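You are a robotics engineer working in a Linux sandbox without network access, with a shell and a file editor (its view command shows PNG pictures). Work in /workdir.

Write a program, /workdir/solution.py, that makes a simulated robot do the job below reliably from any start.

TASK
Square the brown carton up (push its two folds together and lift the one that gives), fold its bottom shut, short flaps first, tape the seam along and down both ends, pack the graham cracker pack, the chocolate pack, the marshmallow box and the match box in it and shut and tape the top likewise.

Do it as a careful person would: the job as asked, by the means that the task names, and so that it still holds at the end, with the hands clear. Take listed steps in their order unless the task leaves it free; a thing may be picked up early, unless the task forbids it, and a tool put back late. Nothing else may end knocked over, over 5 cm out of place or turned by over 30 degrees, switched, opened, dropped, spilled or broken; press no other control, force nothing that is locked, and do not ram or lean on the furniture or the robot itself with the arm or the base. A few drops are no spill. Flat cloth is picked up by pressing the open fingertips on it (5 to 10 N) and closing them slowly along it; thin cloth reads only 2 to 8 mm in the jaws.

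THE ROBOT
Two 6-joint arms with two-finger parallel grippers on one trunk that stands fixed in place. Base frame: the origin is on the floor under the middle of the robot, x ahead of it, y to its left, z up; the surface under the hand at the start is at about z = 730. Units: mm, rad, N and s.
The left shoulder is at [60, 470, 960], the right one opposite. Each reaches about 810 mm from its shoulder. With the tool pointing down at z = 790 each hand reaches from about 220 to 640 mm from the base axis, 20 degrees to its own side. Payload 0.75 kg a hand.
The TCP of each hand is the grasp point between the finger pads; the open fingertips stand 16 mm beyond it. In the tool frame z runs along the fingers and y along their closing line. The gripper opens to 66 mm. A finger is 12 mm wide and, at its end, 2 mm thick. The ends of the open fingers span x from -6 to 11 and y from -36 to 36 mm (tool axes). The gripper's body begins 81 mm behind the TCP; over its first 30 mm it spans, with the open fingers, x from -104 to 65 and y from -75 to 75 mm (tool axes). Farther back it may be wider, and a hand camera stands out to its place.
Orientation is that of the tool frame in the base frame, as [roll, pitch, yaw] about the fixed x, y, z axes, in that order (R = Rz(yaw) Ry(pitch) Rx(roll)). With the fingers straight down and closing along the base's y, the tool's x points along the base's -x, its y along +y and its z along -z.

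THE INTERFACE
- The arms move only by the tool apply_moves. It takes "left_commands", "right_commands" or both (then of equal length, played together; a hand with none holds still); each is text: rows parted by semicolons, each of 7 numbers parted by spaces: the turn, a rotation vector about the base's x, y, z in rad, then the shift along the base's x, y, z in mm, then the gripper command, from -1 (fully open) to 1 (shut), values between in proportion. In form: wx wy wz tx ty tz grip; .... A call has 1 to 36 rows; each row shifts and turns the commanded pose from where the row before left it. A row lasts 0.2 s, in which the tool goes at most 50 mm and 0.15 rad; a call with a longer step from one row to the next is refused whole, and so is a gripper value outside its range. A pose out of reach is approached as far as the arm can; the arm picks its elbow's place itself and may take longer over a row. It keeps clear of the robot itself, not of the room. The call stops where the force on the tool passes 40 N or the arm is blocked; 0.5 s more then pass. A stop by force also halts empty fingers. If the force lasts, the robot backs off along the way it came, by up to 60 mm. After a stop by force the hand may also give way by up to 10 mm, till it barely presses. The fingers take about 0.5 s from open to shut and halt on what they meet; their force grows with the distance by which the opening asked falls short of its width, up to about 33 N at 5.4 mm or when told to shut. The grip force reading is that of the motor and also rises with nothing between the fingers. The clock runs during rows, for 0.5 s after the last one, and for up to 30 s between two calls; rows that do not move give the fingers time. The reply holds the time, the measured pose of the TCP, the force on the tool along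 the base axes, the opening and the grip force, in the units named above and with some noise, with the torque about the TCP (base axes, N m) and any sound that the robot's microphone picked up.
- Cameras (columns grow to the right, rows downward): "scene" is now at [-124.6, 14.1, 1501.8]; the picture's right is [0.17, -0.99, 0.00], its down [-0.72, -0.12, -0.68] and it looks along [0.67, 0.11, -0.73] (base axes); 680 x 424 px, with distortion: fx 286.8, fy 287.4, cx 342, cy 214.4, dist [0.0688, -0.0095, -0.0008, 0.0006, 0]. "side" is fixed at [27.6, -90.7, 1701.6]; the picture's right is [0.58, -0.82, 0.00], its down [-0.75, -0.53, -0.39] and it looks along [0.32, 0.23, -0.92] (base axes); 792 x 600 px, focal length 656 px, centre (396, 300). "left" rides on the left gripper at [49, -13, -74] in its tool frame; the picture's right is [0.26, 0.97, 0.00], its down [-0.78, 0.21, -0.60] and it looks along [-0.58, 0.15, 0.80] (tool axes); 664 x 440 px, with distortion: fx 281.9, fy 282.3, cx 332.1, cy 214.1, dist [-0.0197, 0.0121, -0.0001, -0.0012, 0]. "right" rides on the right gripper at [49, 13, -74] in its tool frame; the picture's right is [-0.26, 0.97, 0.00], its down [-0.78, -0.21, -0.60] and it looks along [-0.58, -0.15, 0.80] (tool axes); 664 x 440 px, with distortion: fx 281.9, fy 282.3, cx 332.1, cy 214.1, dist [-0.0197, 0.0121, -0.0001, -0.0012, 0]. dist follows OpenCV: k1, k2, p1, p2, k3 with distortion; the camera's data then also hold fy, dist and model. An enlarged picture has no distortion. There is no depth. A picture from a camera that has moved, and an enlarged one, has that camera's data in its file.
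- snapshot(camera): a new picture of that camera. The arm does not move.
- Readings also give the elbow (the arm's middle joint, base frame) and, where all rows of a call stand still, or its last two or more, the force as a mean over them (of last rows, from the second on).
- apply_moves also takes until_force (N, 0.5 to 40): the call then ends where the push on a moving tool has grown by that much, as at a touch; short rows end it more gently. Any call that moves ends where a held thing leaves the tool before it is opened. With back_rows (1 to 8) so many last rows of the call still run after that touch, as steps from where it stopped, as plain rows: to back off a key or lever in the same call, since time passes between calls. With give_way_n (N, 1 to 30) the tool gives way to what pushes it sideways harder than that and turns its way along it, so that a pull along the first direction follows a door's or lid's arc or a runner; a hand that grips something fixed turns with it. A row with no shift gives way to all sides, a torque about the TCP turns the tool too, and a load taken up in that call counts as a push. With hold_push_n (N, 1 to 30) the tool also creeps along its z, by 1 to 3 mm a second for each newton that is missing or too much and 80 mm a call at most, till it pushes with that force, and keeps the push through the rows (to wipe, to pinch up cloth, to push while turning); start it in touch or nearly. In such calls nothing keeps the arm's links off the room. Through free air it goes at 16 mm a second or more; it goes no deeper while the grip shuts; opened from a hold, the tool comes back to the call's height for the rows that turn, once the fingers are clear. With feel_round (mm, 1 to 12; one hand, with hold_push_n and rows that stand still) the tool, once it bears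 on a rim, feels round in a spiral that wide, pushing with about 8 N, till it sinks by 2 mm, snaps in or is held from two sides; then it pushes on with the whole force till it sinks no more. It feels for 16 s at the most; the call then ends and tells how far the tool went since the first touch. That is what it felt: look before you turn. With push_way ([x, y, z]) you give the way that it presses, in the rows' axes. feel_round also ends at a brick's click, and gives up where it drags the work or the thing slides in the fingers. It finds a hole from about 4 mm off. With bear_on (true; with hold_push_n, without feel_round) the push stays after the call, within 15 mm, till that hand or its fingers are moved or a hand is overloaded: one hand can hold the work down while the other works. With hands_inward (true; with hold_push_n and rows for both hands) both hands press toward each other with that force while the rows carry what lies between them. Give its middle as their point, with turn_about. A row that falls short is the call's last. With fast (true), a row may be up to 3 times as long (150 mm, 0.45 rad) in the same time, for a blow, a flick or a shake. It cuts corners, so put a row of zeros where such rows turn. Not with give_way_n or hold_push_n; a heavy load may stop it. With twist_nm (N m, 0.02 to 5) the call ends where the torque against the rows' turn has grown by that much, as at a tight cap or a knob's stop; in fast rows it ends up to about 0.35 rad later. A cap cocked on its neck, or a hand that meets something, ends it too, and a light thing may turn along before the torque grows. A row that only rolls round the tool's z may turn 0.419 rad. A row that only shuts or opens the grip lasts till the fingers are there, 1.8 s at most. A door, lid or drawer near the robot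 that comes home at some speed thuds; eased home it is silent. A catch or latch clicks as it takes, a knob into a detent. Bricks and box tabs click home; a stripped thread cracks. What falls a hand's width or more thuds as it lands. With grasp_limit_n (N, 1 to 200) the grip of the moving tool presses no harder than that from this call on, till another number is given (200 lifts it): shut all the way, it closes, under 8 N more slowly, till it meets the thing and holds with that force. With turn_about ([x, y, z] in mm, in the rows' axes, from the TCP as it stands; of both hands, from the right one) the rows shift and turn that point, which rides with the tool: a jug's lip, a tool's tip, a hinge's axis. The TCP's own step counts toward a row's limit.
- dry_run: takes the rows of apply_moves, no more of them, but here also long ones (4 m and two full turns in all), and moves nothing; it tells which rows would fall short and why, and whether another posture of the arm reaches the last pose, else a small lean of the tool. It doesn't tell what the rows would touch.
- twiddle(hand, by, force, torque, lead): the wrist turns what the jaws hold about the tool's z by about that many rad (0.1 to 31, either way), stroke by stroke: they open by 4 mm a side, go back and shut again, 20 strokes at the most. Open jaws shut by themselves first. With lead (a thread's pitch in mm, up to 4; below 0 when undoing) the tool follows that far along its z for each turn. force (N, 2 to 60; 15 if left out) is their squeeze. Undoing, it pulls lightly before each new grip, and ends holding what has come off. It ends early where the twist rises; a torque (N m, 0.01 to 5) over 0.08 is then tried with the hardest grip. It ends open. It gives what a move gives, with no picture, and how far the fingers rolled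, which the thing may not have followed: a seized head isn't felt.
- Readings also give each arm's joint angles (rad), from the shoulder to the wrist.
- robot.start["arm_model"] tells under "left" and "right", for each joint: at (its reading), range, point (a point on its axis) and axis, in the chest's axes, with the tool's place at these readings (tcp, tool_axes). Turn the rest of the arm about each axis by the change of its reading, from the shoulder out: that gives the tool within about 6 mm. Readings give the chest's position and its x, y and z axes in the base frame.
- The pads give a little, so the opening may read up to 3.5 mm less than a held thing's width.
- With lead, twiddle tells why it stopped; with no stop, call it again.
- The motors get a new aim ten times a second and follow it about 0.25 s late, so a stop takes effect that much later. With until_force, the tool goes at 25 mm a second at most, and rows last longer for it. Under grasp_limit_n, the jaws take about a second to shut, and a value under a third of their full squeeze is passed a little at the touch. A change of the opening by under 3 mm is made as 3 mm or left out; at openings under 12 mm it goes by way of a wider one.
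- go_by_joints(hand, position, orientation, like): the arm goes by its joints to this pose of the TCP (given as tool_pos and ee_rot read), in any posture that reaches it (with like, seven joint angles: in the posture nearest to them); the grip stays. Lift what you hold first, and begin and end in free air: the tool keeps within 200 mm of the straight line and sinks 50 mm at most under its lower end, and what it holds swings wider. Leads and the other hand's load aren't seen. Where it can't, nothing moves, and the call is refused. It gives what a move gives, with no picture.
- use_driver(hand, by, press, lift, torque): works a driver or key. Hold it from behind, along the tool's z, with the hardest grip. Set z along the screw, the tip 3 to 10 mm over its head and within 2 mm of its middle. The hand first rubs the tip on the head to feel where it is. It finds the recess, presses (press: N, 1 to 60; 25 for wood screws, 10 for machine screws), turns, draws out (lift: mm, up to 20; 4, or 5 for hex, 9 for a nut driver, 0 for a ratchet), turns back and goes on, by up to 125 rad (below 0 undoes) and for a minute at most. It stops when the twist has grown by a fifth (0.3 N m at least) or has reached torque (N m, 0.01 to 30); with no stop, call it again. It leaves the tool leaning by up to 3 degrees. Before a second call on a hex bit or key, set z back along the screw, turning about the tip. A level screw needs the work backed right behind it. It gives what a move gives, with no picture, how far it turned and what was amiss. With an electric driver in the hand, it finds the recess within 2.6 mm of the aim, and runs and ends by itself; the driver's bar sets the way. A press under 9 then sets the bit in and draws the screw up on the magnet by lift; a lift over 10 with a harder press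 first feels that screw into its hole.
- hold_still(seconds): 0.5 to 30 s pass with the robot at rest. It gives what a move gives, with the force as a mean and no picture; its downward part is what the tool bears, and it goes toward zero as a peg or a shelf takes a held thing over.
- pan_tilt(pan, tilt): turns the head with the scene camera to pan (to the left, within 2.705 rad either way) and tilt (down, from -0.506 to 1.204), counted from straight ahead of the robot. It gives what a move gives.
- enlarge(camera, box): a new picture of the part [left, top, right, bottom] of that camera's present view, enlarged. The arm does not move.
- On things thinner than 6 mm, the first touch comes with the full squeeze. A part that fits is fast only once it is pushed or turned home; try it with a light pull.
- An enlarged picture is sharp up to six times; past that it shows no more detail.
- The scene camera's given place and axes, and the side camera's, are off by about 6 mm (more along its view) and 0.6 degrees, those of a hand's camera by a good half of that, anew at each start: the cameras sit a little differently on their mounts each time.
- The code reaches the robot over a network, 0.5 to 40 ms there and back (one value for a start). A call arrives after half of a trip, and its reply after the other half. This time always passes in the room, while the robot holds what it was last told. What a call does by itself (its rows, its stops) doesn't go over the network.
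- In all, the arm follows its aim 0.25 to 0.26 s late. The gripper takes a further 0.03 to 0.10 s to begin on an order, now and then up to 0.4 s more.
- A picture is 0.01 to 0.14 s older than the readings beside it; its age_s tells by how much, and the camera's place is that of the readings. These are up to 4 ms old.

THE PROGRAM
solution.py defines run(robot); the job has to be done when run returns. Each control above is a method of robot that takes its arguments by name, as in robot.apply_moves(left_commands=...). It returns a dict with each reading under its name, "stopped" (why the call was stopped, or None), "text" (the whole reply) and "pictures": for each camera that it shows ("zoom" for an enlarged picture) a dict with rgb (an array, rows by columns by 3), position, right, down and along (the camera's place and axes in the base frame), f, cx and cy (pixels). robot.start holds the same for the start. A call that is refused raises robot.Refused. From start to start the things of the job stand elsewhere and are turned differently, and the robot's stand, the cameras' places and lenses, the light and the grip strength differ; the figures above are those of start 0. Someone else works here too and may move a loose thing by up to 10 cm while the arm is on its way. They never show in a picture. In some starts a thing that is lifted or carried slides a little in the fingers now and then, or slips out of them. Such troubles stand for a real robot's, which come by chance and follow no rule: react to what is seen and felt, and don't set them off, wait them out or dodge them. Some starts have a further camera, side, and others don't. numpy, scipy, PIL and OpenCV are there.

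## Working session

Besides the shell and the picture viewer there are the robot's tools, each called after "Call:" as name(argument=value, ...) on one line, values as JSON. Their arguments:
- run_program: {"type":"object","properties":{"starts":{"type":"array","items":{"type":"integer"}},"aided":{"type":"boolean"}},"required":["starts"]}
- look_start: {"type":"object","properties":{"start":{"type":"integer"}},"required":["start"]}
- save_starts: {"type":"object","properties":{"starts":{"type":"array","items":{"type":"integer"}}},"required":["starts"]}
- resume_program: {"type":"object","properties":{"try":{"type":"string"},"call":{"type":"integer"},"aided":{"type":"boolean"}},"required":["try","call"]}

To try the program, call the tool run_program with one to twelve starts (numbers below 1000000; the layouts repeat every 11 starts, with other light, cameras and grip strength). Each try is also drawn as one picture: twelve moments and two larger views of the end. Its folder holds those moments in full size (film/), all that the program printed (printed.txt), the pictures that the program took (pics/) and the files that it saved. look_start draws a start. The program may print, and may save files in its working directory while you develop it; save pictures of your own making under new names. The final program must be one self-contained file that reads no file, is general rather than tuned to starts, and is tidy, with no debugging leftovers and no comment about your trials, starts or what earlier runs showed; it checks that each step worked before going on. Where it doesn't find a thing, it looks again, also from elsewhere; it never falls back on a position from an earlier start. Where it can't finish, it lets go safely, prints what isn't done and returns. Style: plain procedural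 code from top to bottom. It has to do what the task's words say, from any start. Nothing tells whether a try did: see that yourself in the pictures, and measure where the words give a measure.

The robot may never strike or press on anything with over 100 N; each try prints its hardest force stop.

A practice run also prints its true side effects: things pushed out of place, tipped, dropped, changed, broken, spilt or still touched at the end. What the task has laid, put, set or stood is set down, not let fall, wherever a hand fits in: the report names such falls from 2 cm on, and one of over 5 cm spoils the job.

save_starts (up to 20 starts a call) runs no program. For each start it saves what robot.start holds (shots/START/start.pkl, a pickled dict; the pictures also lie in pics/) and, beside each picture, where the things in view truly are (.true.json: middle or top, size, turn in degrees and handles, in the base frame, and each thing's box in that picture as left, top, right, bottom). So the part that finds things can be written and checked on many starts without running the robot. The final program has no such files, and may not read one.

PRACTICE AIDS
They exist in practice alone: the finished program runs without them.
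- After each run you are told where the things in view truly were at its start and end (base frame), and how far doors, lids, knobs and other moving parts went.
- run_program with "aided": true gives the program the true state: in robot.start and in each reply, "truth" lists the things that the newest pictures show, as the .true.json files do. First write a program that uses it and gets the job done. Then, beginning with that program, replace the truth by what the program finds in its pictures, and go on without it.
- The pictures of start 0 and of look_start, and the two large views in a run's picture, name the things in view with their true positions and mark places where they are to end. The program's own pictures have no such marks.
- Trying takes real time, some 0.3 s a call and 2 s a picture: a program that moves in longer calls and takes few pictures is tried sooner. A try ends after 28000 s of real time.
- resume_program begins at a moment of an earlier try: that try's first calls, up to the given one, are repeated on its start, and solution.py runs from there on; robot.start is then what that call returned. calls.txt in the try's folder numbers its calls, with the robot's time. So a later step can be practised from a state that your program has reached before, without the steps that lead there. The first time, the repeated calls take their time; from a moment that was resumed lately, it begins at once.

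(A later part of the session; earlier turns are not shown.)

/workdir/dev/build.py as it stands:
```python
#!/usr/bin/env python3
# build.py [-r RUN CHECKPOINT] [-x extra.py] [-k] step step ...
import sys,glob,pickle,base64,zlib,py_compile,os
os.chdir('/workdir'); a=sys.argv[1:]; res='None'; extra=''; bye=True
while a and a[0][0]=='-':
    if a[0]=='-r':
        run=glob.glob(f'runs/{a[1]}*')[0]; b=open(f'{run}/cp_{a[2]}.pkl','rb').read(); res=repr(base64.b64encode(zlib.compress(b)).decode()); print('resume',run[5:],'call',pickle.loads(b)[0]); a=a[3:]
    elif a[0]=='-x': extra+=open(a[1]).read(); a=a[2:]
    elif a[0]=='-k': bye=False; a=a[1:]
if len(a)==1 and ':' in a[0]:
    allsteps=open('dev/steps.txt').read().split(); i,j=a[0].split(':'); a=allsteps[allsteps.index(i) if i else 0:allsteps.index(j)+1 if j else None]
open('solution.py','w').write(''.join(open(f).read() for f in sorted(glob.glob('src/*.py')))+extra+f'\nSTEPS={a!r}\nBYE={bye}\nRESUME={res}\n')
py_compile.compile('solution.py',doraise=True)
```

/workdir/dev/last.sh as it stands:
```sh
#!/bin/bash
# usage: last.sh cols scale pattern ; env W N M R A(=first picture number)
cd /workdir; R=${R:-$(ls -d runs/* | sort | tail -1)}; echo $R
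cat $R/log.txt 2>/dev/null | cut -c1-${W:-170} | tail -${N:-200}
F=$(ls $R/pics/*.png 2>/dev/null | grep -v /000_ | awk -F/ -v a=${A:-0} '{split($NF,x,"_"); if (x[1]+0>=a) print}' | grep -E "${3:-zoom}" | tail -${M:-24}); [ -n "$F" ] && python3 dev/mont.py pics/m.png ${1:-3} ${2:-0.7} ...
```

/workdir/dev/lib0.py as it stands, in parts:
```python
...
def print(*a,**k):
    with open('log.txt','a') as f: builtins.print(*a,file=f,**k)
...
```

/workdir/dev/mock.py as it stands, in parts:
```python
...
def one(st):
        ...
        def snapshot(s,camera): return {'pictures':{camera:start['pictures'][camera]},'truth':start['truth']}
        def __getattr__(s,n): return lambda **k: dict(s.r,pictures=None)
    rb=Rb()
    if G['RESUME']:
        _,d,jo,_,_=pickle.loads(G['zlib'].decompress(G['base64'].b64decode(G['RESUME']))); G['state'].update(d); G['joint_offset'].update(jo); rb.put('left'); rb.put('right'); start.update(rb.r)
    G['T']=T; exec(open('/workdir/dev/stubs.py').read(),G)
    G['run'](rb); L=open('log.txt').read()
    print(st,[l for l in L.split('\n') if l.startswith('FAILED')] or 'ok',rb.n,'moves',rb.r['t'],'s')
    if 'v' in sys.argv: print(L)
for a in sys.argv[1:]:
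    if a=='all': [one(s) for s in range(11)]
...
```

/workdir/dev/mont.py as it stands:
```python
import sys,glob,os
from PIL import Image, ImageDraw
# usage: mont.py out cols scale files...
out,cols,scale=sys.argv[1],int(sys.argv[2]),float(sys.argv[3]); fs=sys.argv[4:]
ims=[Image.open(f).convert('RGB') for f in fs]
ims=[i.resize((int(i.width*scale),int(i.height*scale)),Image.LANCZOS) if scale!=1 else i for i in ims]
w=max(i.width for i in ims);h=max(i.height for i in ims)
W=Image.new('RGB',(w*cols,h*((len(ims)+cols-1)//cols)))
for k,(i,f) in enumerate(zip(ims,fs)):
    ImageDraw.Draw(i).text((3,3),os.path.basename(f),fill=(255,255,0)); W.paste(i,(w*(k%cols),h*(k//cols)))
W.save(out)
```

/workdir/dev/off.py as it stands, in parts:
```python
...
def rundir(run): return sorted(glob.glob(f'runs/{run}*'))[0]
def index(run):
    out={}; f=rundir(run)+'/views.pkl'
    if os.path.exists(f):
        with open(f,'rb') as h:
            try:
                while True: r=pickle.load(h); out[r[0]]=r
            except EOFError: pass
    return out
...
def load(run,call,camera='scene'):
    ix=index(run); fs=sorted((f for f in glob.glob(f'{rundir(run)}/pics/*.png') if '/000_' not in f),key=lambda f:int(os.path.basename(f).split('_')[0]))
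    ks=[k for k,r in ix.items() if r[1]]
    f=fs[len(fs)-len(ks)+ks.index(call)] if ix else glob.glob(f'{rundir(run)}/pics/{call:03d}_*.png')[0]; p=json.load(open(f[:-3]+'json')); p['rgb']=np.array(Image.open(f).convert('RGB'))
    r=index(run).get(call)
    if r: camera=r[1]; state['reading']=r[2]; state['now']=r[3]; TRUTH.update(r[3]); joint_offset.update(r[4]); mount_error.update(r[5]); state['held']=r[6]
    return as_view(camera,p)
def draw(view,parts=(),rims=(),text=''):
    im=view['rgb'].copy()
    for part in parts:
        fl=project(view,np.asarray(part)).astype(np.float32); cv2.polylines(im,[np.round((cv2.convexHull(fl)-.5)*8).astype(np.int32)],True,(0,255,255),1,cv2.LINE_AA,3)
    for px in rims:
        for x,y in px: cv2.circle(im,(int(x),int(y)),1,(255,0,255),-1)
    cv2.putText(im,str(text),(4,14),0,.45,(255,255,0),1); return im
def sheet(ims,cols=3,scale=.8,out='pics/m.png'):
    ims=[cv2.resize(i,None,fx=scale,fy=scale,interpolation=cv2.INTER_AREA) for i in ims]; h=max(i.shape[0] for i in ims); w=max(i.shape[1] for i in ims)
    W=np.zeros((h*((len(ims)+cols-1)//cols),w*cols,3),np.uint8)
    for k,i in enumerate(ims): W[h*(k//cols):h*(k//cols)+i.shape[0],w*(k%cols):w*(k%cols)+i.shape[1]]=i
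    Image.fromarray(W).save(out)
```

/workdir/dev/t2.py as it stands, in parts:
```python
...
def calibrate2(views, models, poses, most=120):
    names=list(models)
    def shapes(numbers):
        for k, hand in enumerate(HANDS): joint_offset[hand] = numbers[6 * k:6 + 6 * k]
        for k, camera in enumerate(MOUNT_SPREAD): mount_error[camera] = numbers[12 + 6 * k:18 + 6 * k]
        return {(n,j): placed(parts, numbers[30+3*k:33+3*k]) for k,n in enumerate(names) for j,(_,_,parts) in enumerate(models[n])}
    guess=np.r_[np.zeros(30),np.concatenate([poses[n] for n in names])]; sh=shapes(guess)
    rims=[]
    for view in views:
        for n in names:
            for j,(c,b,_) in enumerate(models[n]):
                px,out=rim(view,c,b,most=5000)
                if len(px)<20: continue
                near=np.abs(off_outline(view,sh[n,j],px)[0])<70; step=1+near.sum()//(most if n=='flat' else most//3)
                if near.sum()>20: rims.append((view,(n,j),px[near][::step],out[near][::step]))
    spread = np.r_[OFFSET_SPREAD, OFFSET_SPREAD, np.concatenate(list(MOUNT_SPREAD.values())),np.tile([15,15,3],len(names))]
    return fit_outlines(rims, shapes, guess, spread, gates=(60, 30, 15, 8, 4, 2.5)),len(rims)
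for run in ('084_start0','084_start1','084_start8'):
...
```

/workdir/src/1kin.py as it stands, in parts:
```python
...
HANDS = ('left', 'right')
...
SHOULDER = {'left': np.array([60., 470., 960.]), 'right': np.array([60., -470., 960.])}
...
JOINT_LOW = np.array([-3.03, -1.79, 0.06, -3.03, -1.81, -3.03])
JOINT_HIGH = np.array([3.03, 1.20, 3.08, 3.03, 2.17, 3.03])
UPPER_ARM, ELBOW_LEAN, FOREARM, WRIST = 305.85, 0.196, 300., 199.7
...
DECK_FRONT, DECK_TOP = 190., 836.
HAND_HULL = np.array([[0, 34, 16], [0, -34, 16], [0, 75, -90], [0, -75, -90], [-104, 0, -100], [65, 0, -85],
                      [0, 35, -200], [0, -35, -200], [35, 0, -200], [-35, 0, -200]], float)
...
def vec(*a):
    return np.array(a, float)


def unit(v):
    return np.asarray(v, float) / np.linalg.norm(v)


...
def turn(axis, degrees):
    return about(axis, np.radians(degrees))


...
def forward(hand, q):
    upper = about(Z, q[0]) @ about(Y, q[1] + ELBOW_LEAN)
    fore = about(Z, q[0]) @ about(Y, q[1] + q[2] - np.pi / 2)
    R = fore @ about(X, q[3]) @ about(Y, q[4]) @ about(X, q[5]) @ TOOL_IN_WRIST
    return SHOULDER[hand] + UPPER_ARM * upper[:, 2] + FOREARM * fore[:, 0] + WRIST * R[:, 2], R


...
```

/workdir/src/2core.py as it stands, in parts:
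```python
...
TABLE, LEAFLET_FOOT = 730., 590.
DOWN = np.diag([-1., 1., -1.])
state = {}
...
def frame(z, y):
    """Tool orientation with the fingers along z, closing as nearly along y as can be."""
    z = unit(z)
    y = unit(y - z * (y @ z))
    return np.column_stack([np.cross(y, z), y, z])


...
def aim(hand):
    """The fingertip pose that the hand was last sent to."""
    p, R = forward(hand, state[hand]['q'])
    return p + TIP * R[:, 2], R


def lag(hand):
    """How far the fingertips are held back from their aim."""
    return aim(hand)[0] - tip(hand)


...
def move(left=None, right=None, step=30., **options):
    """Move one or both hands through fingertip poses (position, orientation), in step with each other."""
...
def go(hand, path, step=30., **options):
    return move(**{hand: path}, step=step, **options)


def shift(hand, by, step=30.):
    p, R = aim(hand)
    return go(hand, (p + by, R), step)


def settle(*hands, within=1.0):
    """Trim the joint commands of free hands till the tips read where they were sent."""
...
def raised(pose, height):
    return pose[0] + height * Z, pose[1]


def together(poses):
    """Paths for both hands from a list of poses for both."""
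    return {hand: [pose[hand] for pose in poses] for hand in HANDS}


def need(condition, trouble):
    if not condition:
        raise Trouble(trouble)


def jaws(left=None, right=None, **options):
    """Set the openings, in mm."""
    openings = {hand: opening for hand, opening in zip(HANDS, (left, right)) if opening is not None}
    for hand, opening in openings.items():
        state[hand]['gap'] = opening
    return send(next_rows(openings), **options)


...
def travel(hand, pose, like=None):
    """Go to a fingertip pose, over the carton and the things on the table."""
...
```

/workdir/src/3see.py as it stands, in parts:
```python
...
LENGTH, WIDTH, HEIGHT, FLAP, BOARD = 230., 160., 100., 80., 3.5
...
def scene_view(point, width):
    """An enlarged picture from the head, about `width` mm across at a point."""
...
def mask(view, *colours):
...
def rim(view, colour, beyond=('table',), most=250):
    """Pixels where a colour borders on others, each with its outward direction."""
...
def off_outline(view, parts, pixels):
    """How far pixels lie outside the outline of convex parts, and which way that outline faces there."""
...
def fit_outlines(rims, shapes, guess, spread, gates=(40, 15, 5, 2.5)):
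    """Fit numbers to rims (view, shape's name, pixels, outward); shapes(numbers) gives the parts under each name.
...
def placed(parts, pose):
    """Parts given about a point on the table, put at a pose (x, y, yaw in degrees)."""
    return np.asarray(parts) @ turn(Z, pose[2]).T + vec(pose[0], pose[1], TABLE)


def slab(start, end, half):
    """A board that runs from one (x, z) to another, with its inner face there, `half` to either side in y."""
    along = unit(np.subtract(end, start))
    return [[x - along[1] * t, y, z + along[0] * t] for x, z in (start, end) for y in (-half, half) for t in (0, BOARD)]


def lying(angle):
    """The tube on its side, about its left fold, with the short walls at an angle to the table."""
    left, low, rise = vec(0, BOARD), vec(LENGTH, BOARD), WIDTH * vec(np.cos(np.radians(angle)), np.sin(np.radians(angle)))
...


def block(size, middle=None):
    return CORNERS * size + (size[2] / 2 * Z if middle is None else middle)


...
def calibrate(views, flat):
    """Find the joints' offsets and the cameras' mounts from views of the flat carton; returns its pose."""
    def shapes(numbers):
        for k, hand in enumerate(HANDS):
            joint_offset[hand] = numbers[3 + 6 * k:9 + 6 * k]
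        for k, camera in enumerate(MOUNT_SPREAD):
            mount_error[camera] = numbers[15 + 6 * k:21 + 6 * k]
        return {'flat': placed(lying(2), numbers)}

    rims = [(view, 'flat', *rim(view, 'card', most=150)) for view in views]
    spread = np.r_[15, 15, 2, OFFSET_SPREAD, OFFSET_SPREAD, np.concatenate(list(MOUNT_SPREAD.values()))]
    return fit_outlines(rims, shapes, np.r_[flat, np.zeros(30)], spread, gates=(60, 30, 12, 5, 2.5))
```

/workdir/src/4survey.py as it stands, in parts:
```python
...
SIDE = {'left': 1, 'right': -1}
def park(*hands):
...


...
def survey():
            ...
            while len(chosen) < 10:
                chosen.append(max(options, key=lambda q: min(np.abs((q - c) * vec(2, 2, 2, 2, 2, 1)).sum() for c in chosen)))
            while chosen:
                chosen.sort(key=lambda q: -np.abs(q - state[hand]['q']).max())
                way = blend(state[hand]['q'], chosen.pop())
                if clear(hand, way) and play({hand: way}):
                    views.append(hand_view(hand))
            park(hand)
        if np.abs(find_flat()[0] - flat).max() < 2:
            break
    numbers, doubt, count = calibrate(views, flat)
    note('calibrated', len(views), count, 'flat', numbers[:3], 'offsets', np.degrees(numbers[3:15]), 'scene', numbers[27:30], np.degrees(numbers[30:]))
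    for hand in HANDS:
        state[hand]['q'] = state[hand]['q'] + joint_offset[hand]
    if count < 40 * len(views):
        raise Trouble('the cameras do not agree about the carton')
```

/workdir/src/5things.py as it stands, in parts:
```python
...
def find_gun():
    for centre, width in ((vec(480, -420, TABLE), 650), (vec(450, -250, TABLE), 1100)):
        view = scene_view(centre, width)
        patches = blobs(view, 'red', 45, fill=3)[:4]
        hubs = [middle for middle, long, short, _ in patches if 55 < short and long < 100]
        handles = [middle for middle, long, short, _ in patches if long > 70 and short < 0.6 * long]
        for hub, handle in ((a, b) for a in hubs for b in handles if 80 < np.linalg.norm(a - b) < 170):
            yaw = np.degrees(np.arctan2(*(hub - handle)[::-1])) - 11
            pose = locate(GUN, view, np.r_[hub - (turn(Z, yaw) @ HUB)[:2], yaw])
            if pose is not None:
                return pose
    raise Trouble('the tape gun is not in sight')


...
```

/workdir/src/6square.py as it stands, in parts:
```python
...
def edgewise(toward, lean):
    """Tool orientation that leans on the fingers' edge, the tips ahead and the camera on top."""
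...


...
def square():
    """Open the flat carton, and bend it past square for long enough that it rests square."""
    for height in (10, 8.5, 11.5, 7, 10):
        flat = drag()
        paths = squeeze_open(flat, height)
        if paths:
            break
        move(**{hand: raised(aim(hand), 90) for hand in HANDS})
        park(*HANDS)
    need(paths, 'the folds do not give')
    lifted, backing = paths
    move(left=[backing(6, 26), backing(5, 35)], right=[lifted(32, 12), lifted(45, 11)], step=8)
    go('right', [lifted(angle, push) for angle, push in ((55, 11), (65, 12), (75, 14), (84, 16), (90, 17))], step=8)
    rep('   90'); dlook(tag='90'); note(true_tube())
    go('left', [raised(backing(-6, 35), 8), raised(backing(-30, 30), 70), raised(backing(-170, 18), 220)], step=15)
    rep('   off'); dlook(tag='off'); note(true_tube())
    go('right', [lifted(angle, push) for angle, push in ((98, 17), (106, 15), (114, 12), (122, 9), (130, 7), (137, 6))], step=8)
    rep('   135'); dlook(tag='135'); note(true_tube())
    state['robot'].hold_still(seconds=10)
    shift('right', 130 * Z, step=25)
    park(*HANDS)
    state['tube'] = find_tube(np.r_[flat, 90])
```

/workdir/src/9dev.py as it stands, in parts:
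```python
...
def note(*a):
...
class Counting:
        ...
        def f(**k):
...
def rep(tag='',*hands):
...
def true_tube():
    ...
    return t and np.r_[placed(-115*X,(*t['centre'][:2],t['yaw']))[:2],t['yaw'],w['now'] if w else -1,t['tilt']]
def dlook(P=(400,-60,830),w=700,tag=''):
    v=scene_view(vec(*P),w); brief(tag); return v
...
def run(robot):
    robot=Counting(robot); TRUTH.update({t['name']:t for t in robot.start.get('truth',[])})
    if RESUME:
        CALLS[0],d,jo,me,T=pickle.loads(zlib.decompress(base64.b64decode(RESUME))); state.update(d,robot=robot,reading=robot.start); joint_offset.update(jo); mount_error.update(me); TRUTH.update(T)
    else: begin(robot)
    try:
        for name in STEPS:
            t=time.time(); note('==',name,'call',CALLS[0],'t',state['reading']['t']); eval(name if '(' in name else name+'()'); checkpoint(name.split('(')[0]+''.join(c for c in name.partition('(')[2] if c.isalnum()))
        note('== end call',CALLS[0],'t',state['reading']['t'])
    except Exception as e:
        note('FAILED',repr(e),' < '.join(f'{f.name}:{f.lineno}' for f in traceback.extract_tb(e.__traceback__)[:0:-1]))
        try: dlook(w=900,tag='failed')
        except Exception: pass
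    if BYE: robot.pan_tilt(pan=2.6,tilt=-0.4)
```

View /workdir/pics/m.png

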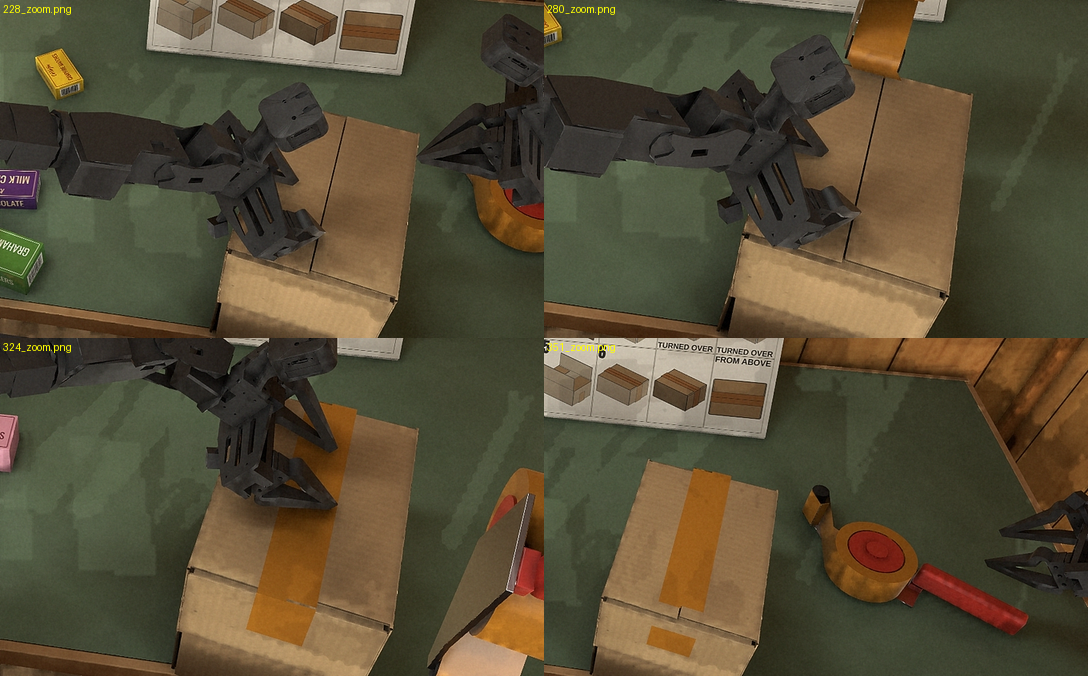

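```bash
cd /workdir && python3 - <<'E'
s=open('src/5things.py').read()
s=s.replace("if long > 70 and short < 0.6 * long]","if long > 70]")
open('src/5things.py','w').write(s)
s=open('src/4survey.py').read()
s=s.replace("max() < 2:","max() < 6:")
open('src/4survey.py','w').write(s)
s=open('src/3see.py').read()
s=s.replace("""    rims = [(view, 'flat', *rim(view, 'card', most=150)) for view in views]
""","""    rims = []
    for view in views:
        pixels, outward = rim(view, 'card', most=5000)
        near = np.nonzero(np.abs(off_outline(view, placed(lying(2), flat), pixels)[0]) < 70)[0]
        rims.append((view, 'flat', pixels[near[::1 + len(near) // 140]], outward[near[::1 + len(near) // 140]]))
""").replace("gates=(60, 30, 12, 5, 2.5)","gates=(60, 30, 15, 8, 4, 2.5)")
open('src/3see.py','w').write(s)
s=open('src/6square.py').read()
s=s.replace("""    rep('   90'); dlook(tag='90'); note(true_tube())
""","""    rep('   90')
""").replace("""    rep('   off'); dlook(tag='off'); note(true_tube())
""","").replace("""    rep('   135'); dlook(tag='135'); note(true_tube())
""","""    rep('   135')
""")
s+='''

def stand_up():
    """Pinch the upper bottom flap, and set the tube down on its top flaps."""
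    *pose, angle = state['tube']
    half = WIDTH / 2 * (turn(Y, -angle) @ X)
    middle, pinch = placed(vec(LENGTH / 2, 0, 3) + half, pose), half + vec(0, -95, 2)
    facing, final = pose[2], FLAP_STATION[2] - 180
    goal = placed(0 * Z, FLAP_STATION)

    def hanging(part, yaw, pitch, clearance):
        attitude = turn(Z, yaw) @ turn(X, -pitch)
        centre = middle + (goal - middle) * part
        centre[2] = TABLE + 132 * np.sin(np.radians(pitch)) + 82 * np.cos(np.radians(pitch)) + clearance
        return centre + attitude @ pinch, attitude @ frame(Y, PINCH_SIGN * Z)

    inward, R = turn(Z, facing) @ Y, hanging(0, facing, 25, 0)[1]
    on_flap = middle + turn(Z, facing) @ pinch
    jaws(right=56)
    travel('right', (on_flap - 65 * inward + 100 * Z, R))
    go('right', [(on_flap - 65 * inward + 8 * Z, R), (on_flap, R)], step=15)
    settle('right')
    state['right']['gap'] = 0
    go('right', (on_flap + 45 * inward - 45 * R[:, 2], R), step=6)
    jaws(right=0)
    go('right', hanging(0, facing, 25, 30), step=12)
    parts = np.linspace(0, 1, 7)[1:]
    need(go('right', [hanging(part, facing + (-135 - facing) * part ** 2, 25 + 65 * part, 35) for part in parts]
            + [hanging(1, -135 + (final + 135) * part, 90, 35 - 10 * part) for part in parts], step=20), 'the carton slipped')
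    go('right', hanging(1, final, 90, 0), step=6)
    rep('   stood', 'right')
    jaws(right=40)
    shift('right', 75 * Z)
    stands(FLAP_STATION, UPENDED)
    park('right')
'''
open('src/6square.py','w').write(s)
E
cat > src/7flaps.py <<'E'


# ---------------------------------------------------------------- folding the flaps

PINCH_SIGN = 1
# Poses of the standing carton: its middle, and the yaw of its seam.
FLAP_STATION, TAPE_STATION = vec(372, -45, -45), vec(365, -120, -12)
# Height of the upper long flaps' creases above the table; the short flaps' lie a little lower.
UPENDED, UPRIGHT, STEP = 182., 103., 4.


def standing(rim_height, short, left, right):
    """The standing carton, with its upper flaps bent inward by these angles."""
    parts = [block(vec(LENGTH + 2 * BOARD, WIDTH + 2 * BOARD, rim_height))]
    for yaw, angle in ((0, short), (180, short), (-90, left), (90, right)):
        reach, half, crease = (WIDTH / 2, LENGTH / 2, rim_height) if yaw % 180 else (LENGTH / 2, WIDTH / 2 - 3, rim_height - STEP)
        end = (-reach + FLAP * np.sin(np.radians(angle)), crease + FLAP * np.cos(np.radians(angle)))
        parts.append(np.array(slab((-reach, crease), end, half)) @ turn(Z, yaw).T)
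    return parts


def stands(pose, rim_height):
    """Note where the carton stands."""
    state.update(box=np.array(pose), rim=rim_height)
    state['bulk'] = placed(0 * Z, pose), turn(Z, pose[2]) @ X, vec(LENGTH / 2 + 5, WIDTH / 2 + 5, rim_height + FLAP)


def find_box(short=0, left=0, right=0):
    """Look where the carton stands now, with its flaps at about these angles; returns the angles seen."""
    view = scene_view(placed(state['rim'] * Z, state['box']), 620)
    rims = [(view, 0, *rim(view, 'card', ('table', 'paper')))]
    fits = [fit_outlines(rims, lambda numbers: [placed(standing(state['rim'], *numbers[3:]), numbers)],
                         np.r_[state['box'], short, left, right], (20, 20, 8, 5, 6, 6), gates=(gate, 25, 10, 5, 2.5)) for gate in (30, 110)]
    numbers, doubt, count = max(fits, key=lambda fit: fit[2])
    note('   box', numbers, doubt, count, len(rims[0][2]), 'true', true_box())
    need(count > 0.3 * len(rims[0][2]) and doubt[:3].max() < 3, 'the carton is not where it was')
    stands(numbers[:3], state['rim'])
    return numbers[3:]


def on_box(x, y, z):
    """A point given along the seam, to its left and above the rim."""
    return placed(vec(x, y, state['rim'] + z), state['box'])


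def box_axes():
    return turn(Z, state['box'][2]) @ X, turn(Z, state['box'][2]) @ Y


def pushing(toward, lean):
    """Tool orientation that leans on the fingers' edge, the tips ahead and the camera below."""
    return edgewise(unit(toward), lean) @ turn(Z, 180)


def on_flap(crease, inward, angle, radius, off, R):
    """The pose of shut fingers that touch the outer face of a flap, bent inward by an angle."""
    along = np.sin(np.radians(angle)) * inward + np.cos(np.radians(angle)) * Z
    outer = np.sin(np.radians(angle)) * Z - np.cos(np.radians(angle)) * inward
    return crease + radius * along + (2 + off + 5.5 * abs(R[:, 0] @ outer) + 2 * abs(R[:, 1] @ outer)) * outer, R


def fold_short():
    """Bend both short flaps far into the carton, for long enough that they rest level."""
    seam, _ = box_axes()

    def at(angle, radius=55, lean=48, off=0):
        return {hand: on_flap(on_box(-113 * SIDE[hand], 0, -STEP), SIDE[hand] * seam, angle, radius, off, pushing(SIDE[hand] * seam, lean))
                for hand in HANDS}

    jaws(0, 0)
    for hand in HANDS:
        travel(hand, raised(at(0, off=22)[hand], 60))
    move(**at(0, off=20), step=15)
    settle(*HANDS)
    move(**together([at(angle) for angle in (0, 15, 30, 45)] + [at(60, 45, 32)]
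                    + [at(angle, 42, 32 if angle < 140 else 25) for angle in range(75, 166, 15)]), step=8)
    rep('   bent'); dlook(on_box(0, 0, 0), 500, 'bent')
    state['robot'].hold_still(seconds=12)
    move(**together([at(angle, 42, 32) for angle in range(140, 50, -20)]), step=10)
    move(**{hand: raised(aim(hand), 90) for hand in HANDS})
    park(*HANDS)


def slide_box(goal):
    """Take the carton by its right long flap to another pose."""
    start, lift = state['box'], 25 if state['rim'] == UPENDED else 3

    def at(part, height):
        pose = start + (goal - start) * part
        return placed(vec(0, -WIDTH / 2 - BOARD / 2, state['rim'] + 45 + height), pose), turn(Z, pose[2]) @ DOWN

    jaws(right=56)
    travel('right', at(0, 70))
    go('right', at(0, 0), step=15)
    settle('right')
    jaws(right=0)
    need(go('right', [at(part, lift) for part in np.linspace(0, 1, 4)], step=12), 'the carton slipped')
    go('right', at(1, 0), step=6)
    settle('right', within=2)
    jaws(right=40)
    shift('right', 80 * Z)
    stands(goal, state['rim'])
    park('right')


def holding_down(along, height, aside=0, lean=50, skew=40):
    """The pose of the open left hand across the seam, at a height above the shut flaps."""
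    return on_box(along, aside, 6.5 + height), pushing(turn(Z, -skew) @ box_axes()[0], lean)


def fold_long():
    """Fold both long flaps, and leave the left hand holding them down."""
    seam, side = box_axes()
    attitude = {'left': pushing(0.3 * seam - side, 48), 'right': pushing(side - 0.2 * seam, 48)}

    def at(angle, off=-6):
        return {hand: on_flap(on_box(along, 81.5 * SIDE[hand], 0), -SIDE[hand] * side, angle, 62, off, attitude[hand])
                for hand, along in zip(HANDS, (-10, 25))}

    jaws(0, 0)
    for hand in HANDS:
        travel(hand, raised(at(0, 26)[hand], 70))
    move(**at(0, 22), step=15)
    settle(*HANDS)
    move(**together([at(angle) for angle in (0, 15, 30)]), step=8)
    rep('   30')
    need(all(np.linalg.norm(lag(hand)) < 16 for hand in HANDS), 'the long flaps jam')
    move(**together([at(angle) for angle in (45, 60, 75, 90)]), step=8)
    rep('   90'); dlook(on_box(0, 0, 0), 500, 'shut')
    state['robot'].hold_still(seconds=10)
    go('left', [at(angle, 0)['left'] for angle in (80, 60, 40)], step=15)
    state['left']['gap'] = 66
    go('left', holding_down(-45, 75, 25))
    go('left', [holding_down(-45, height, aside) for height, aside in ((45, 14), (22, 6), (0, 0), (-20, 0))], step=8)
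    p, R = aim('right')
    go('right', [(p + 25 * Z, R), (p + 70 * Z - 70 * side, R)], step=15)
    state['bulk'][2][2] = state['rim'] + 5
    park('right')
    rep('   held', 'left'); dlook(on_box(0, 0, 0), 500, 'held')


def fold_flaps():
    find_box()
    fold_short()
    find_box(87)
    slide_box(TAPE_STATION)
    find_box(87)
    fold_long()
E
python3 - <<'E'
s=open('/workdir/src/9dev.py').read()
s=s.replace("def dlook(","""def true_box():
    t=state.get('now',{}).get('brown carton inside'); f=[(''.join(w[0] for w in n.split()[2:]),round(x['now'])) for n,x in state.get('now',{}).items() if 'now' in x and (abs(x['now'])>2 and 'flap' in n or n.endswith('left wall') or n.endswith('right wall'))]
    return t and f"{t['top'][:2]} {(t['yaw']+90)%180-90:.0f} "+' '.join(f'{a}={b}' for a,b in sorted(f))
def dlook(""")
open('/workdir/src/9dev.py','w').write(s)
E
python3 dev/build.py -r 084_start8 square stand_up fold_flaps && python3 -W ignore dev/mock.py 8 v | grep -v "tip\[" | cut -c1-200
```

```text
resume 084_start8 call 148
8 ["FAILED Trouble('a pose is out of reach') move:266 < go:271 < stand_up:925 < <module>:1"] 7 moves 20.1 s
== stand_up call 148 t 0.0
   unreachable right [ 361.9  -47.1 1024. ] [ 0.8  0.  -0.5] [1.31, 0.31, 1.6, -1.13, 1.15, -2.97]
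FAILED Trouble('a pose is out of reach') move:266 < go:271 < stand_up:925 < <module>:1
   T failed C[370, 19, 732] yaw-68 tilt0 lw=2
```

```bash
cd /workdir && sed -i '/^PINCH_SIGN = 1/d' src/7flaps.py && sed -i 's/frame(Y, PINCH_SIGN \* Z)/frame(Y, -Z)/' src/6square.py && sed -i "s/        try: dlook(w=900,tag='failed')/        try: dlook(w=900,tag='failed')/" src/9dev.py && python3 dev/build.py -r 084_start8 square stand_up fold_flaps && python3 -W ignore dev/mock.py 8 v | grep -v "tip\[" | cut -c1-200
```

```text
resume 084_start8 call 148
8 ["FAILED Trouble('a pose is out of reach') travel:376 < fold_short:1003 < fold_flaps:1075 < <module>:1"] 14 moves 39.8 s
== stand_up call 148 t 0.0
== fold_flaps call 160 t 34.0
   box [372. -45. -45.   0.   0.   0.] [0.4 0.4 0.2 0.1 0.1 0.1] 200 100 true [329.0, 2.0] -68 lw=2
FAILED Trouble('a pose is out of reach') travel:376 < fold_short:1003 < fold_flaps:1075 < <module>:1
   T failed C[370, 19, 732] yaw-68 tilt0 lw=2
```

```bash
cd /workdir && sed -i 's/raised(at(0, off=22)\[hand\], 60)/at(0, off=30)[hand]/; s/raised(at(0, 26)\[hand\], 70)/at(0, 32)[hand]/' src/7flaps.py && cat >> dev/stubs.py <<'E'
_play=play
def play(planned,**k):
    import inspect
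    fn=next(f.function for f in inspect.stack(0)[1:] if f.function not in('move','go','shift','travel','swing','creep','park','let_go','<lambda>'))
    for h,qs_ in planned.items():
        for q in qs_:
            p,R=forward(h,q); d=np.linalg.norm(p-WRIST*R[:,2]-SHOULDER[h]); m=min((q-JOINT_LOW).min(),(JOINT_HIGH-q).min()); hull=p+HAND_HULL@R.T
            deck=np.maximum(hull[:,0]-DECK_FRONT,hull[:,2]-DECK_TOP).min()
            o=REACH.setdefault((fn,h[0]),[0,9,999]); o[:]=max(o[0],d),min(o[1],m),min(o[2],deck)
    return _play(planned,**k)
REACH={}
E
python3 - <<'E'
s=open('/workdir/dev/mock.py').read()
s=s.replace("    if 'v' in sys.argv: print(L)","    if 'v' in sys.argv: print(L)\n    print('   tight:',*[f'{k[0]}/{k[1]} r{v[0]:.0f} j{v[1]:.2f} d{v[2]:.0f};' for k,v in G['REACH'].items() if (v[0]>585 or v[1]<.15 or v[2]<15) and k[0]!='survey'])")
open('/workdir/dev/mock.py','w').write(s)
E
python3 dev/build.py -r 084_start8 square stand_up fold_flaps && python3 -W ignore dev/mock.py 8 v | grep -v "tip\[" | cut -c1-200
```

```text
resume 084_start8 call 148
8 ok 42 moves 112.6 s
== stand_up call 148 t 0.0
== fold_flaps call 160 t 34.0
   box [372. -45. -45.   0.   0.   0.] [0.4 0.4 0.2 0.1 0.1 0.1] 200 100 true [329.0, 2.0] -68 lw=2
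   T bent C[370, 19, 732] yaw-68 tilt0 lw=2
   box [372. -45. -45.  87.   0.   0.] [0.4 0.4 0.2 0.1 0.1 0.1] 200 100 true [329.0, 2.0] -68 lw=2
   box [ 365. -120.  -12.   87.    0.    0.] [0.4 0.4 0.2 0.1 0.1 0.1] 200 100 true [329.0, 2.0] -68 lw=2
   T shut C[370, 19, 732] yaw-68 tilt0 lw=2
   T held C[370, 19, 732] yaw-68 tilt0 lw=2
== end call 198 t 112.6

   tight: stand_up/r r603 j0.27 d35; fold_short/r r588 j0.29 d208;
```

```bash
cd /workdir && python3 - <<'E'
s=open('src/6square.py').read()
s=s.replace("""    goal = placed(0 * Z, FLAP_STATION)

    def hanging(part, yaw, pitch, clearance):
        attitude = turn(Z, yaw) @ turn(X, -pitch)
        centre = middle + (goal - middle) * part
""","""    goal = placed(0 * Z, FLAP_STATION)
    aside = goal - 45 * Y

    def hanging(place, yaw, pitch, clearance):
        attitude = turn(Z, yaw) @ turn(X, -pitch)
        centre = np.array(place)
""").replace("hanging(0, facing","hanging(middle, facing").replace("hanging(1, final","hanging(goal, final")
s=s.replace("""    need(go('right', [hanging(part, facing + (-135 - facing) * part ** 2, 25 + 65 * part, 35) for part in parts]
            + [hanging(1, -135 + (final + 135) * part, 90, 35 - 10 * part) for part in parts], step=20), 'the carton slipped')
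""","""    tipping = [hanging(middle + (aside - middle) * part ** 0.5, facing + (-135 - facing) * part ** 2, 25 + 65 * part, 32) for part in parts]
    turning = [hanging(aside + (goal - aside) * part ** 2, -135 + (final + 135) * part, 90, 32 - 8 * part) for part in parts]
    need(go('right', tipping + turning, step=20), 'the carton slipped')
""")
open('src/6square.py','w').write(s)
E
python3 dev/build.py -r 084_start8 square stand_up fold_flaps && python3 -W ignore dev/mock.py 8
```

```text
resume 084_start8 call 148
8 ok 42 moves 112.4 s
   tight: fold_short/r r588 j0.29 d208;
```

Call:
resume_program(try="084_start8", call=148, aided=true)

```text
start 8: the program ran to its end; ended at 408 s after 66 calls; force stops 0; side effects: campfire box back bottom is still touched; campfire box front bottom is still touched; picture: runs/085_start8/film.png
truly, at the start (base frame, mm): brown carton middle [370.0, 19.0, 732.0], turned -68.0 degrees; graham cracker pack middle [284.0, 259.0, 750.0], turned -86.0 degrees; brown carton inside top [329.0, 2.0, 813.0], turned -68.0 degrees; chocolate pack middle [372.0, 323.0, 743.0], turned -87.0 degrees; marshmallow box middle [504.0, 303.0, 751.0], turned -97.0 degrees; match box middle [601.0, 321.0, 743.0], turned -47.0 degrees; brown carton left bottom flap middle [276.0, 18.0, 738.0], turned to 0.0 degrees (shut 90.0, open 0.0); brown carton front bottom flap middle [286.0, -16.0, 732.0], turned to 0.0 degrees (shut 90.0, open 0.0); brown carton left top flap middle [438.0, 85.0, 738.0], turned to 0.0 degrees (shut 90.0, open 0.0); brown carton left wall middle [357.0, 51.0, 738.0], turned to 2.0 degrees (shut 90.0, open 0.0); brown carton back bottom flap middle [347.0, -164.0, 741.0], turned to 0.0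 degrees (shut 90.0, open 0.0); brown carton back wall middle [431.0, -129.0, 741.0], turned to 178.0 degrees (shut 90.0, open 0.0); brown carton front top flap middle [455.0, 54.0, 732.0], turned to 0.0 degrees (shut 90.0, open 0.0); brown carton back top flap middle [516.0, -94.0, 741.0], turned to 0.0 degrees (shut 90.0, open 0.0)
truly, at the end (base frame, mm): brown carton middle [372.0, -41.0, 861.0], turned 174.0 degrees; graham cracker pack middle [284.0, 259.0, 750.0], turned -86.0 degrees; brown carton inside top [364.0, -123.0, 906.0], turned 174.0 degrees; chocolate pack middle [372.0, 323.0, 743.0], turned -87.0 degrees; marshmallow box middle [504.0, 303.0, 751.0], turned -97.0 degrees; match box middle [601.0, 321.0, 743.0], turned -47.0 degrees; brown carton right bottom flap middle [288.0, -115.0, 908.0], turned to 90.0 degrees (shut 90.0, open 0.0); brown carton front bottom flap middle [368.0, -82.0, 912.0], turned to 90.3 degrees (shut 90.0, open 0.0); brown carton back bottom flap middle [360.0, -164.0, 912.0], turned to 90.3 degrees (shut 90.0, open 0.0); brown carton right wall middle [248.0, -111.0, 861.0], turned to 90.0 degrees (shut 90.0, open 0.0); brown carton back wall middle [355.0, -204.0, 861.0], turned to 90.0 degrees (shut 90.0, open 0.0); brown carton left bottom flap middle [439.0, -131.0, 908.0], turned to 90.0 degrees (shut 90.0, open 0.0); brown carton right top flap middle [248.0, -110.0, 774.0], turned to -0.0 degrees (shut 90.0, open 0.0); brown carton front top flap middle [372.0, -41.0, 770.0], turned to -0.8 degrees (shut 90.0, open 0.0); brown carton left wall middle [480.0, -135.0, 861.0], turned to 90.0 degrees (shut 90.0, open 0.0); brown carton back top flap middle [355.0, -203.0, 770.0], turned to 2.2 degrees (shut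 90.0, open 0.0)
truly, parts that move: brown carton left bottom flap turns from 90 (shut) to 0 (open) degrees: 0 at the start, 0 to 144.1 on the way, 90 at the end; brown carton front bottom flap turns from 90 (shut) to 0 (open) degrees: 0 at the start, 0 to 90.3 on the way, 90.3 at the end; brown carton left top flap turns from 90 (shut) to 0 (open) degrees: 0 at the start, 0 to 0 on the way, 0 at the end; brown carton left wall turns from 90 (shut) to 0 (open) degrees: 2 at the start, 2 to 135 on the way, 90 at the end; brown carton back bottom flap turns from 90 (shut) to 0 (open) degrees: 0 at the start, -15.6 to 90.3 on the way, 90.3 at the end; brown carton back wall turns from 90 (shut) to 0 (open) degrees: 178 at the start, 45 to 178 on the way, 90 at the end; brown carton front top flap turns from 90 (shut) to 0 (open) degrees: 0 at the start, -1.2 to 1.6 on the way, -0.8 at the end; brown carton back top flap turns from 90 (shut) to 0 (open) degrees: 0 at the start, -1.4 to 2.6 on the way, 2.2 at the end
```

```bash
cd /workdir && dev/last.sh 3 0.7
```

```text
runs/085_start8
== stand_up call 148 t 254.2
   stood r tip[ 317.4 -106.2  957.1] err[-1.6  1.5  0.1] F[ 1. -0. 11.] gap2
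== fold_flaps call 165 t 292.6
   box [378.3 -52.6 -45.2   1.6   0.3  -0.4] [1.  0.8 0.6 1.2 1.5 1.9] 127 223 true [379.0, -48.0] -45 
   bent l tip[318.8   9.1 883.6] err[ 7.4 -5.7 14.2] F[ 10. -12.   3.] gap0 r tip[ 436.6 -107.9  878.3] err[-8.6 12.1  8.9] F[-12.   0.   7.] gap0
   T bent C[440, 10, 861] yaw136 tilt90 lbf=144 rbf=143 lw=90
   box [380.6 -52.6 -44.1  87.    1.3  -1.7] [1.  1.  1.  5.  1.3 1.6] 94 224 true [381.0, -49.0] -44 
   box [ 357.1 -120.6  -11.8   87.     0.9   -1.9] [1.1 1.  0.3 5.  0.9 0.9] 108 248 true [364.0, -119.0] -12 lbf=87 rbf=86
   30 l tip[365.4 -66.9 965.2] err[8.2 4.3 0.7] F[-2. 11.  3.] gap0 r tip[ 373.3 -178.2  963. ] err[ 1.6 -5.3 -1.5] F[-4. -8.  4.] gap0
   90 l tip[ 351.9 -100.8  919.9] err[ 0.6 -1.3  7.8] F[ 1. -1.  7.] gap0 r tip[ 379.  -144.3  921.1] err[1.4 0.5 9. ] F[ 1. -0. 11.] gap0
   T shut C[373, -39, 861] yaw174 tilt90 fbf=90 bbf=90 lbf=90 rbf=90 lw=90
   held l tip[ 313.  -118.8  919.9] err[-0.1 -7.4 21.4] F[ 0. -1. 16.] gap66
   T held C[372, -41, 861] yaw174 tilt90 rbf=90 fbf=90 bbf=90 lbf=90 lw=90 btf=2
== end call 213 t 405.6
```

View /workdir/pics/m.png

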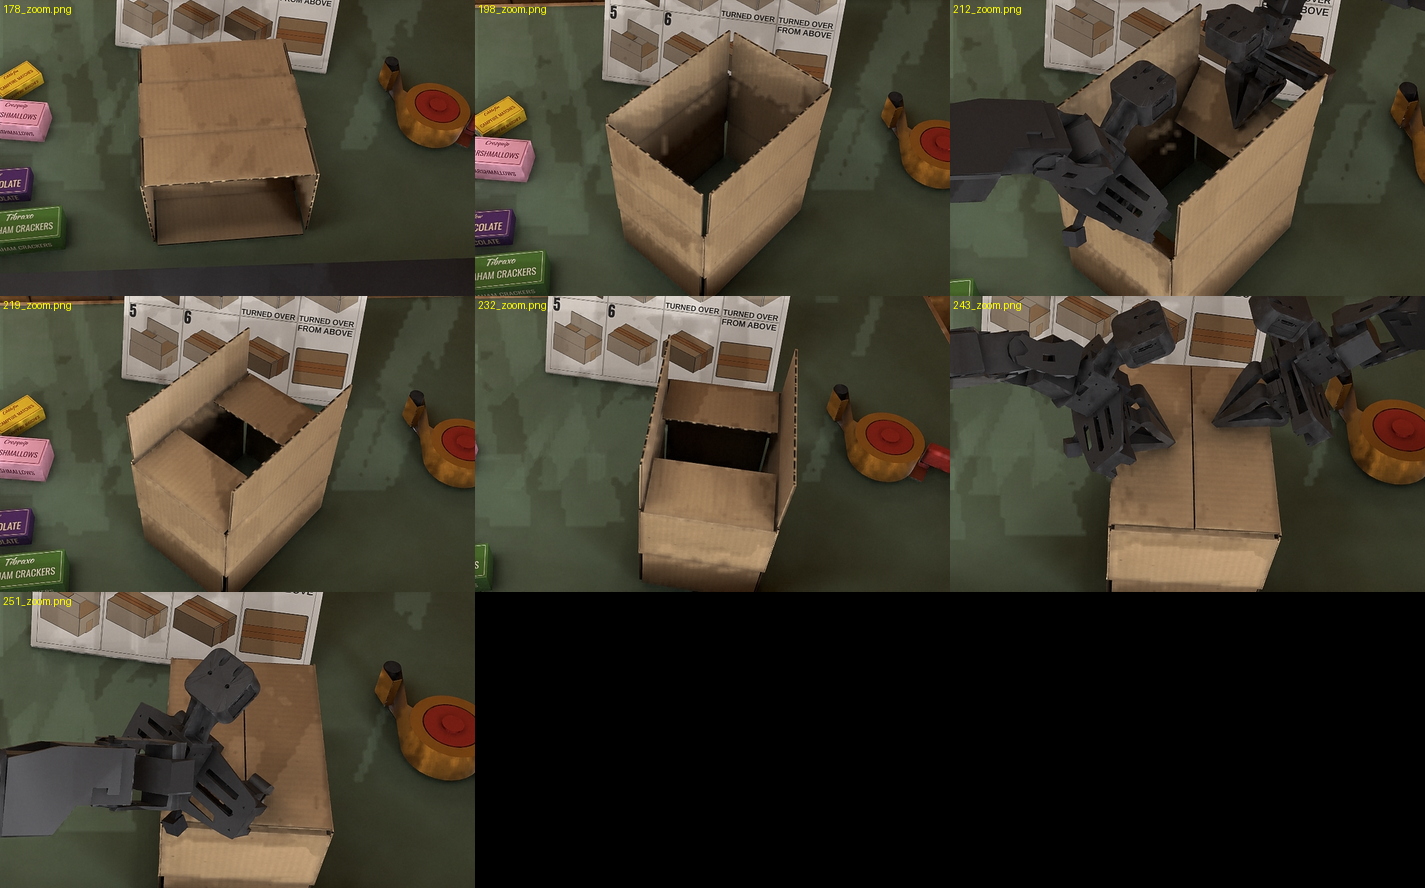

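```bash
cd /workdir && cat > dev/t2.py <<'E'
exec(open('/workdir/dev/off.py').read())
old=rim
def rim2(view, colour, beyond=('table',), most=250):
    square = lambda side: np.ones((side, side), np.uint8)
    outside = cv2.morphologyEx(mask(view, *beyond), cv2.MORPH_OPEN, square(5))
    inside = cv2.dilate(cv2.morphologyEx(mask(view, colour), cv2.MORPH_OPEN, square(3)), square(REACH_))
    rows, columns = np.nonzero(inside & outside & ~cv2.erode(outside, square(3)))
    keep = slice(None, None, 1 + len(rows) // most)
    rows, columns = rows[keep], columns[keep]
    soft = cv2.GaussianBlur(outside.astype(np.float32), (0, 0), 2)
    outward = np.column_stack([cv2.Sobel(soft, -1, *order)[rows, columns] for order in ((1, 0), (0, 1))])
    outward /= np.linalg.norm(outward, axis=1, keepdims=True) + 1e-9
    return np.column_stack([columns, rows]) + 0.5 - BACK * outward, outward
run='085_start8'; ks=[k for k,r in index(run).items() if r[1]=='scene']; ims=[]
for REACH_,BACK in ((0,0),(9,.8),(13,.8)):
    rim=rim2 if REACH_ else old
    for k,a in zip([ks[i] for i in (0,2,3,5)],((0,0,0),(87,0,0),(87,0,0),(87,90,90))):
        v=load(run,k); scene_view=lambda *a: v; t=state['now']['brown carton inside']; true=np.r_[t['top'][:2],(t['yaw']+90)%180-90]
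        state.update(rim=182,box=true+vec(6,-6,2)); 
        try: find_box(*a)
        except Trouble as e: print(e)
        if REACH_==9 and a[0]: ims.append(draw(v,placed(standing(182,*a),true),[rim(v,'card',('table','paper'))[0]]))
sheet(ims[1:],2,1)
for REACH_,BACK in ((0,0),(7,.8),(11,.8)):
  rim=rim2 if REACH_ else old
  for run in ('084_start0','084_start1','084_start8'):
    ix=index(run); end=pickle.load(open(rundir(run)+'/cp_survey.pkl','rb'))[0]
    ks=[k for k,r in ix.items() if k<=end and r[1]][-22:]; views=[load(run,k) for k in ks]; true=true_tube()[:3]
    for d in (joint_offset,mount_error):
        for k in d: d[k]=np.zeros(6)
    x,d,c=calibrate(views,true+vec(5,-5,1)); print(REACH_,run,c,'err',x[:3]-true,'off',np.degrees(x[3:15]),x[[17,23,29]])
E
python3 -W ignore dev/t2.py | cut -c1-150
```

```text
   box [378.4 -52.7 -45.1   1.6   0.3  -0.4] [1.  0.8 0.7 1.1 1.6 1.9] 127 223 true [379.0, -48.0] -45 
   box [380.5 -52.7 -43.9  87.    1.5  -1.9] [1.1 1.  1.1 5.  1.3 1.6] 95 224 true [381.0, -49.0] -44 
   box [ 357.1 -120.6  -11.8   87.     0.8   -1.9] [1.1 1.  0.3 5.  0.9 0.9] 108 248 true [364.0, -119.0] -12 lbf=87 rbf=86
   box [ 356.2 -124.8   -6.1   87.    89.9   90.4] [1.  0.4 0.3 5.  4.1 5.3] 89 229 true [364.0, -123.0] -6 bbf=90 btf=2 fbf=90 lbf=90 lw=90 rbf=90 rw
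   box [377.4 -52.6 -45.3   0.7  -0.7   0.5] [1.  0.9 0.6 1.3 1.1 2.5] 122 220 true [379.0, -48.0] -45 
   box [379.9 -53.1 -44.4  87.   -0.3  -1. ] [1.1 0.8 0.6 5.  1.1 1.1] 113 226 true [381.0, -49.0] -44 
   box [ 358.1 -120.6  -11.8   87.     0.4   -2.4] [1.2 0.9 0.3 5.  0.8 0.7] 104 248 true [364.0, -119.0] -12 lbf=87 rbf=86
   box [ 356.7 -124.9   -6.1   87.    89.9   90.4] [1.1 0.4 0.3 5.  2.3 5.1] 86 227 true [364.0, -123.0] -6 bbf=90 btf=2 fbf=90 lbf=90 lw=90 rbf=90 rw
   box [377.8 -52.6 -45.3   0.8  -0.6  -0.6] [1.1 0.8 0.5 1.  1.2 1.9] 130 238 true [379.0, -48.0] -45 
   box [379.7 -53.3 -44.4  87.   -0.8  -0.5] [1.1 0.8 0.6 5.  1.1 1.3] 116 248 true [381.0, -49.0] -44 
   box [ 357.8 -121.   -12.    87.     0.3   -2. ] [1.3 1.3 0.5 5.  1.  1. ] 83 228 true [364.0, -119.0] -12 lbf=87 rbf=86
   box [ 356.8 -124.7   -6.3   87.    89.9   90.5] [1.1 0.4 0.3 5.  2.4 5.5] 83 233 true [364.0, -123.0] -6 bbf=90 btf=2 fbf=90 lbf=90 lw=90 rbf=90 rw
0 084_start0 2534 err [3.2 3.6 0.1] off [-0.3  0.7 -0.3  3.   0.4 -2.9  0.8  0.4 -0.7  0.2 -1.4  0.9] [  4.6   0.9 -10.7]
0 084_start1 2190 err [ 0.7  0.2 -0.6] off [ 0.3  0.1  0.4 -1.9 -2.  -9.1 -1.2 -0.1 -0.3  3.1  1.4  2.9] [-4.9 -6.3 -8.2]
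0 084_start8 2284 err [-2.  -0.   0.3] off [-0.2  0.4 -0.6  0.2  0.8 -3.2  0.7  0.3 -0.5 -2.1  1.1 -0.8] [  0.5  -0.8 -13.1]
7 084_start0 2482 err [2.9 4.  0. ] off [-0.3  0.7 -0.3  3.   0.4 -2.8  0.7  0.5 -0.7  0.3 -1.4  1. ] [ 5.6  0.5 -5.7]
7 084_start1 2155 err [ 1.   1.2 -0.9] off [ 0.3  0.2  0.4 -1.9 -2.  -8.9 -1.2 -0.2 -0.2  3.2  1.4  3.2] [-4.9 -4.5 -1.9]
7 084_start8 2300 err [-1.5 -0.4  0.2] off [-0.3  0.4 -0.6  0.3  0.8 -3.1  0.7  0.4 -0.5 -2.1  1.1 -0.8] [ 1.7  0.1 -8. ]
11 084_start0 2440 err [3.  4.  0.1] off [-0.3  0.7 -0.3  3.   0.4 -2.8  0.7  0.5 -0.7  0.3 -1.4  1. ] [ 5.6  0.7 -5.5]
11 084_start1 2131 err [ 1.   1.2 -0.9] off [ 0.3  0.1  0.4 -1.9 -2.  -8.9 -1.2 -0.2 -0.2  3.2  1.4  3.2] [-4.9 -4.3 -2.4]
11 084_start8 2233 err [-0.9 -0.3  0.2] off [-0.2  0.3 -0.5  0.3  0.8 -3.   0.7  0.4 -0.5 -2.1  1.1 -0.8] [ 2.3  0.  -8.2]
```

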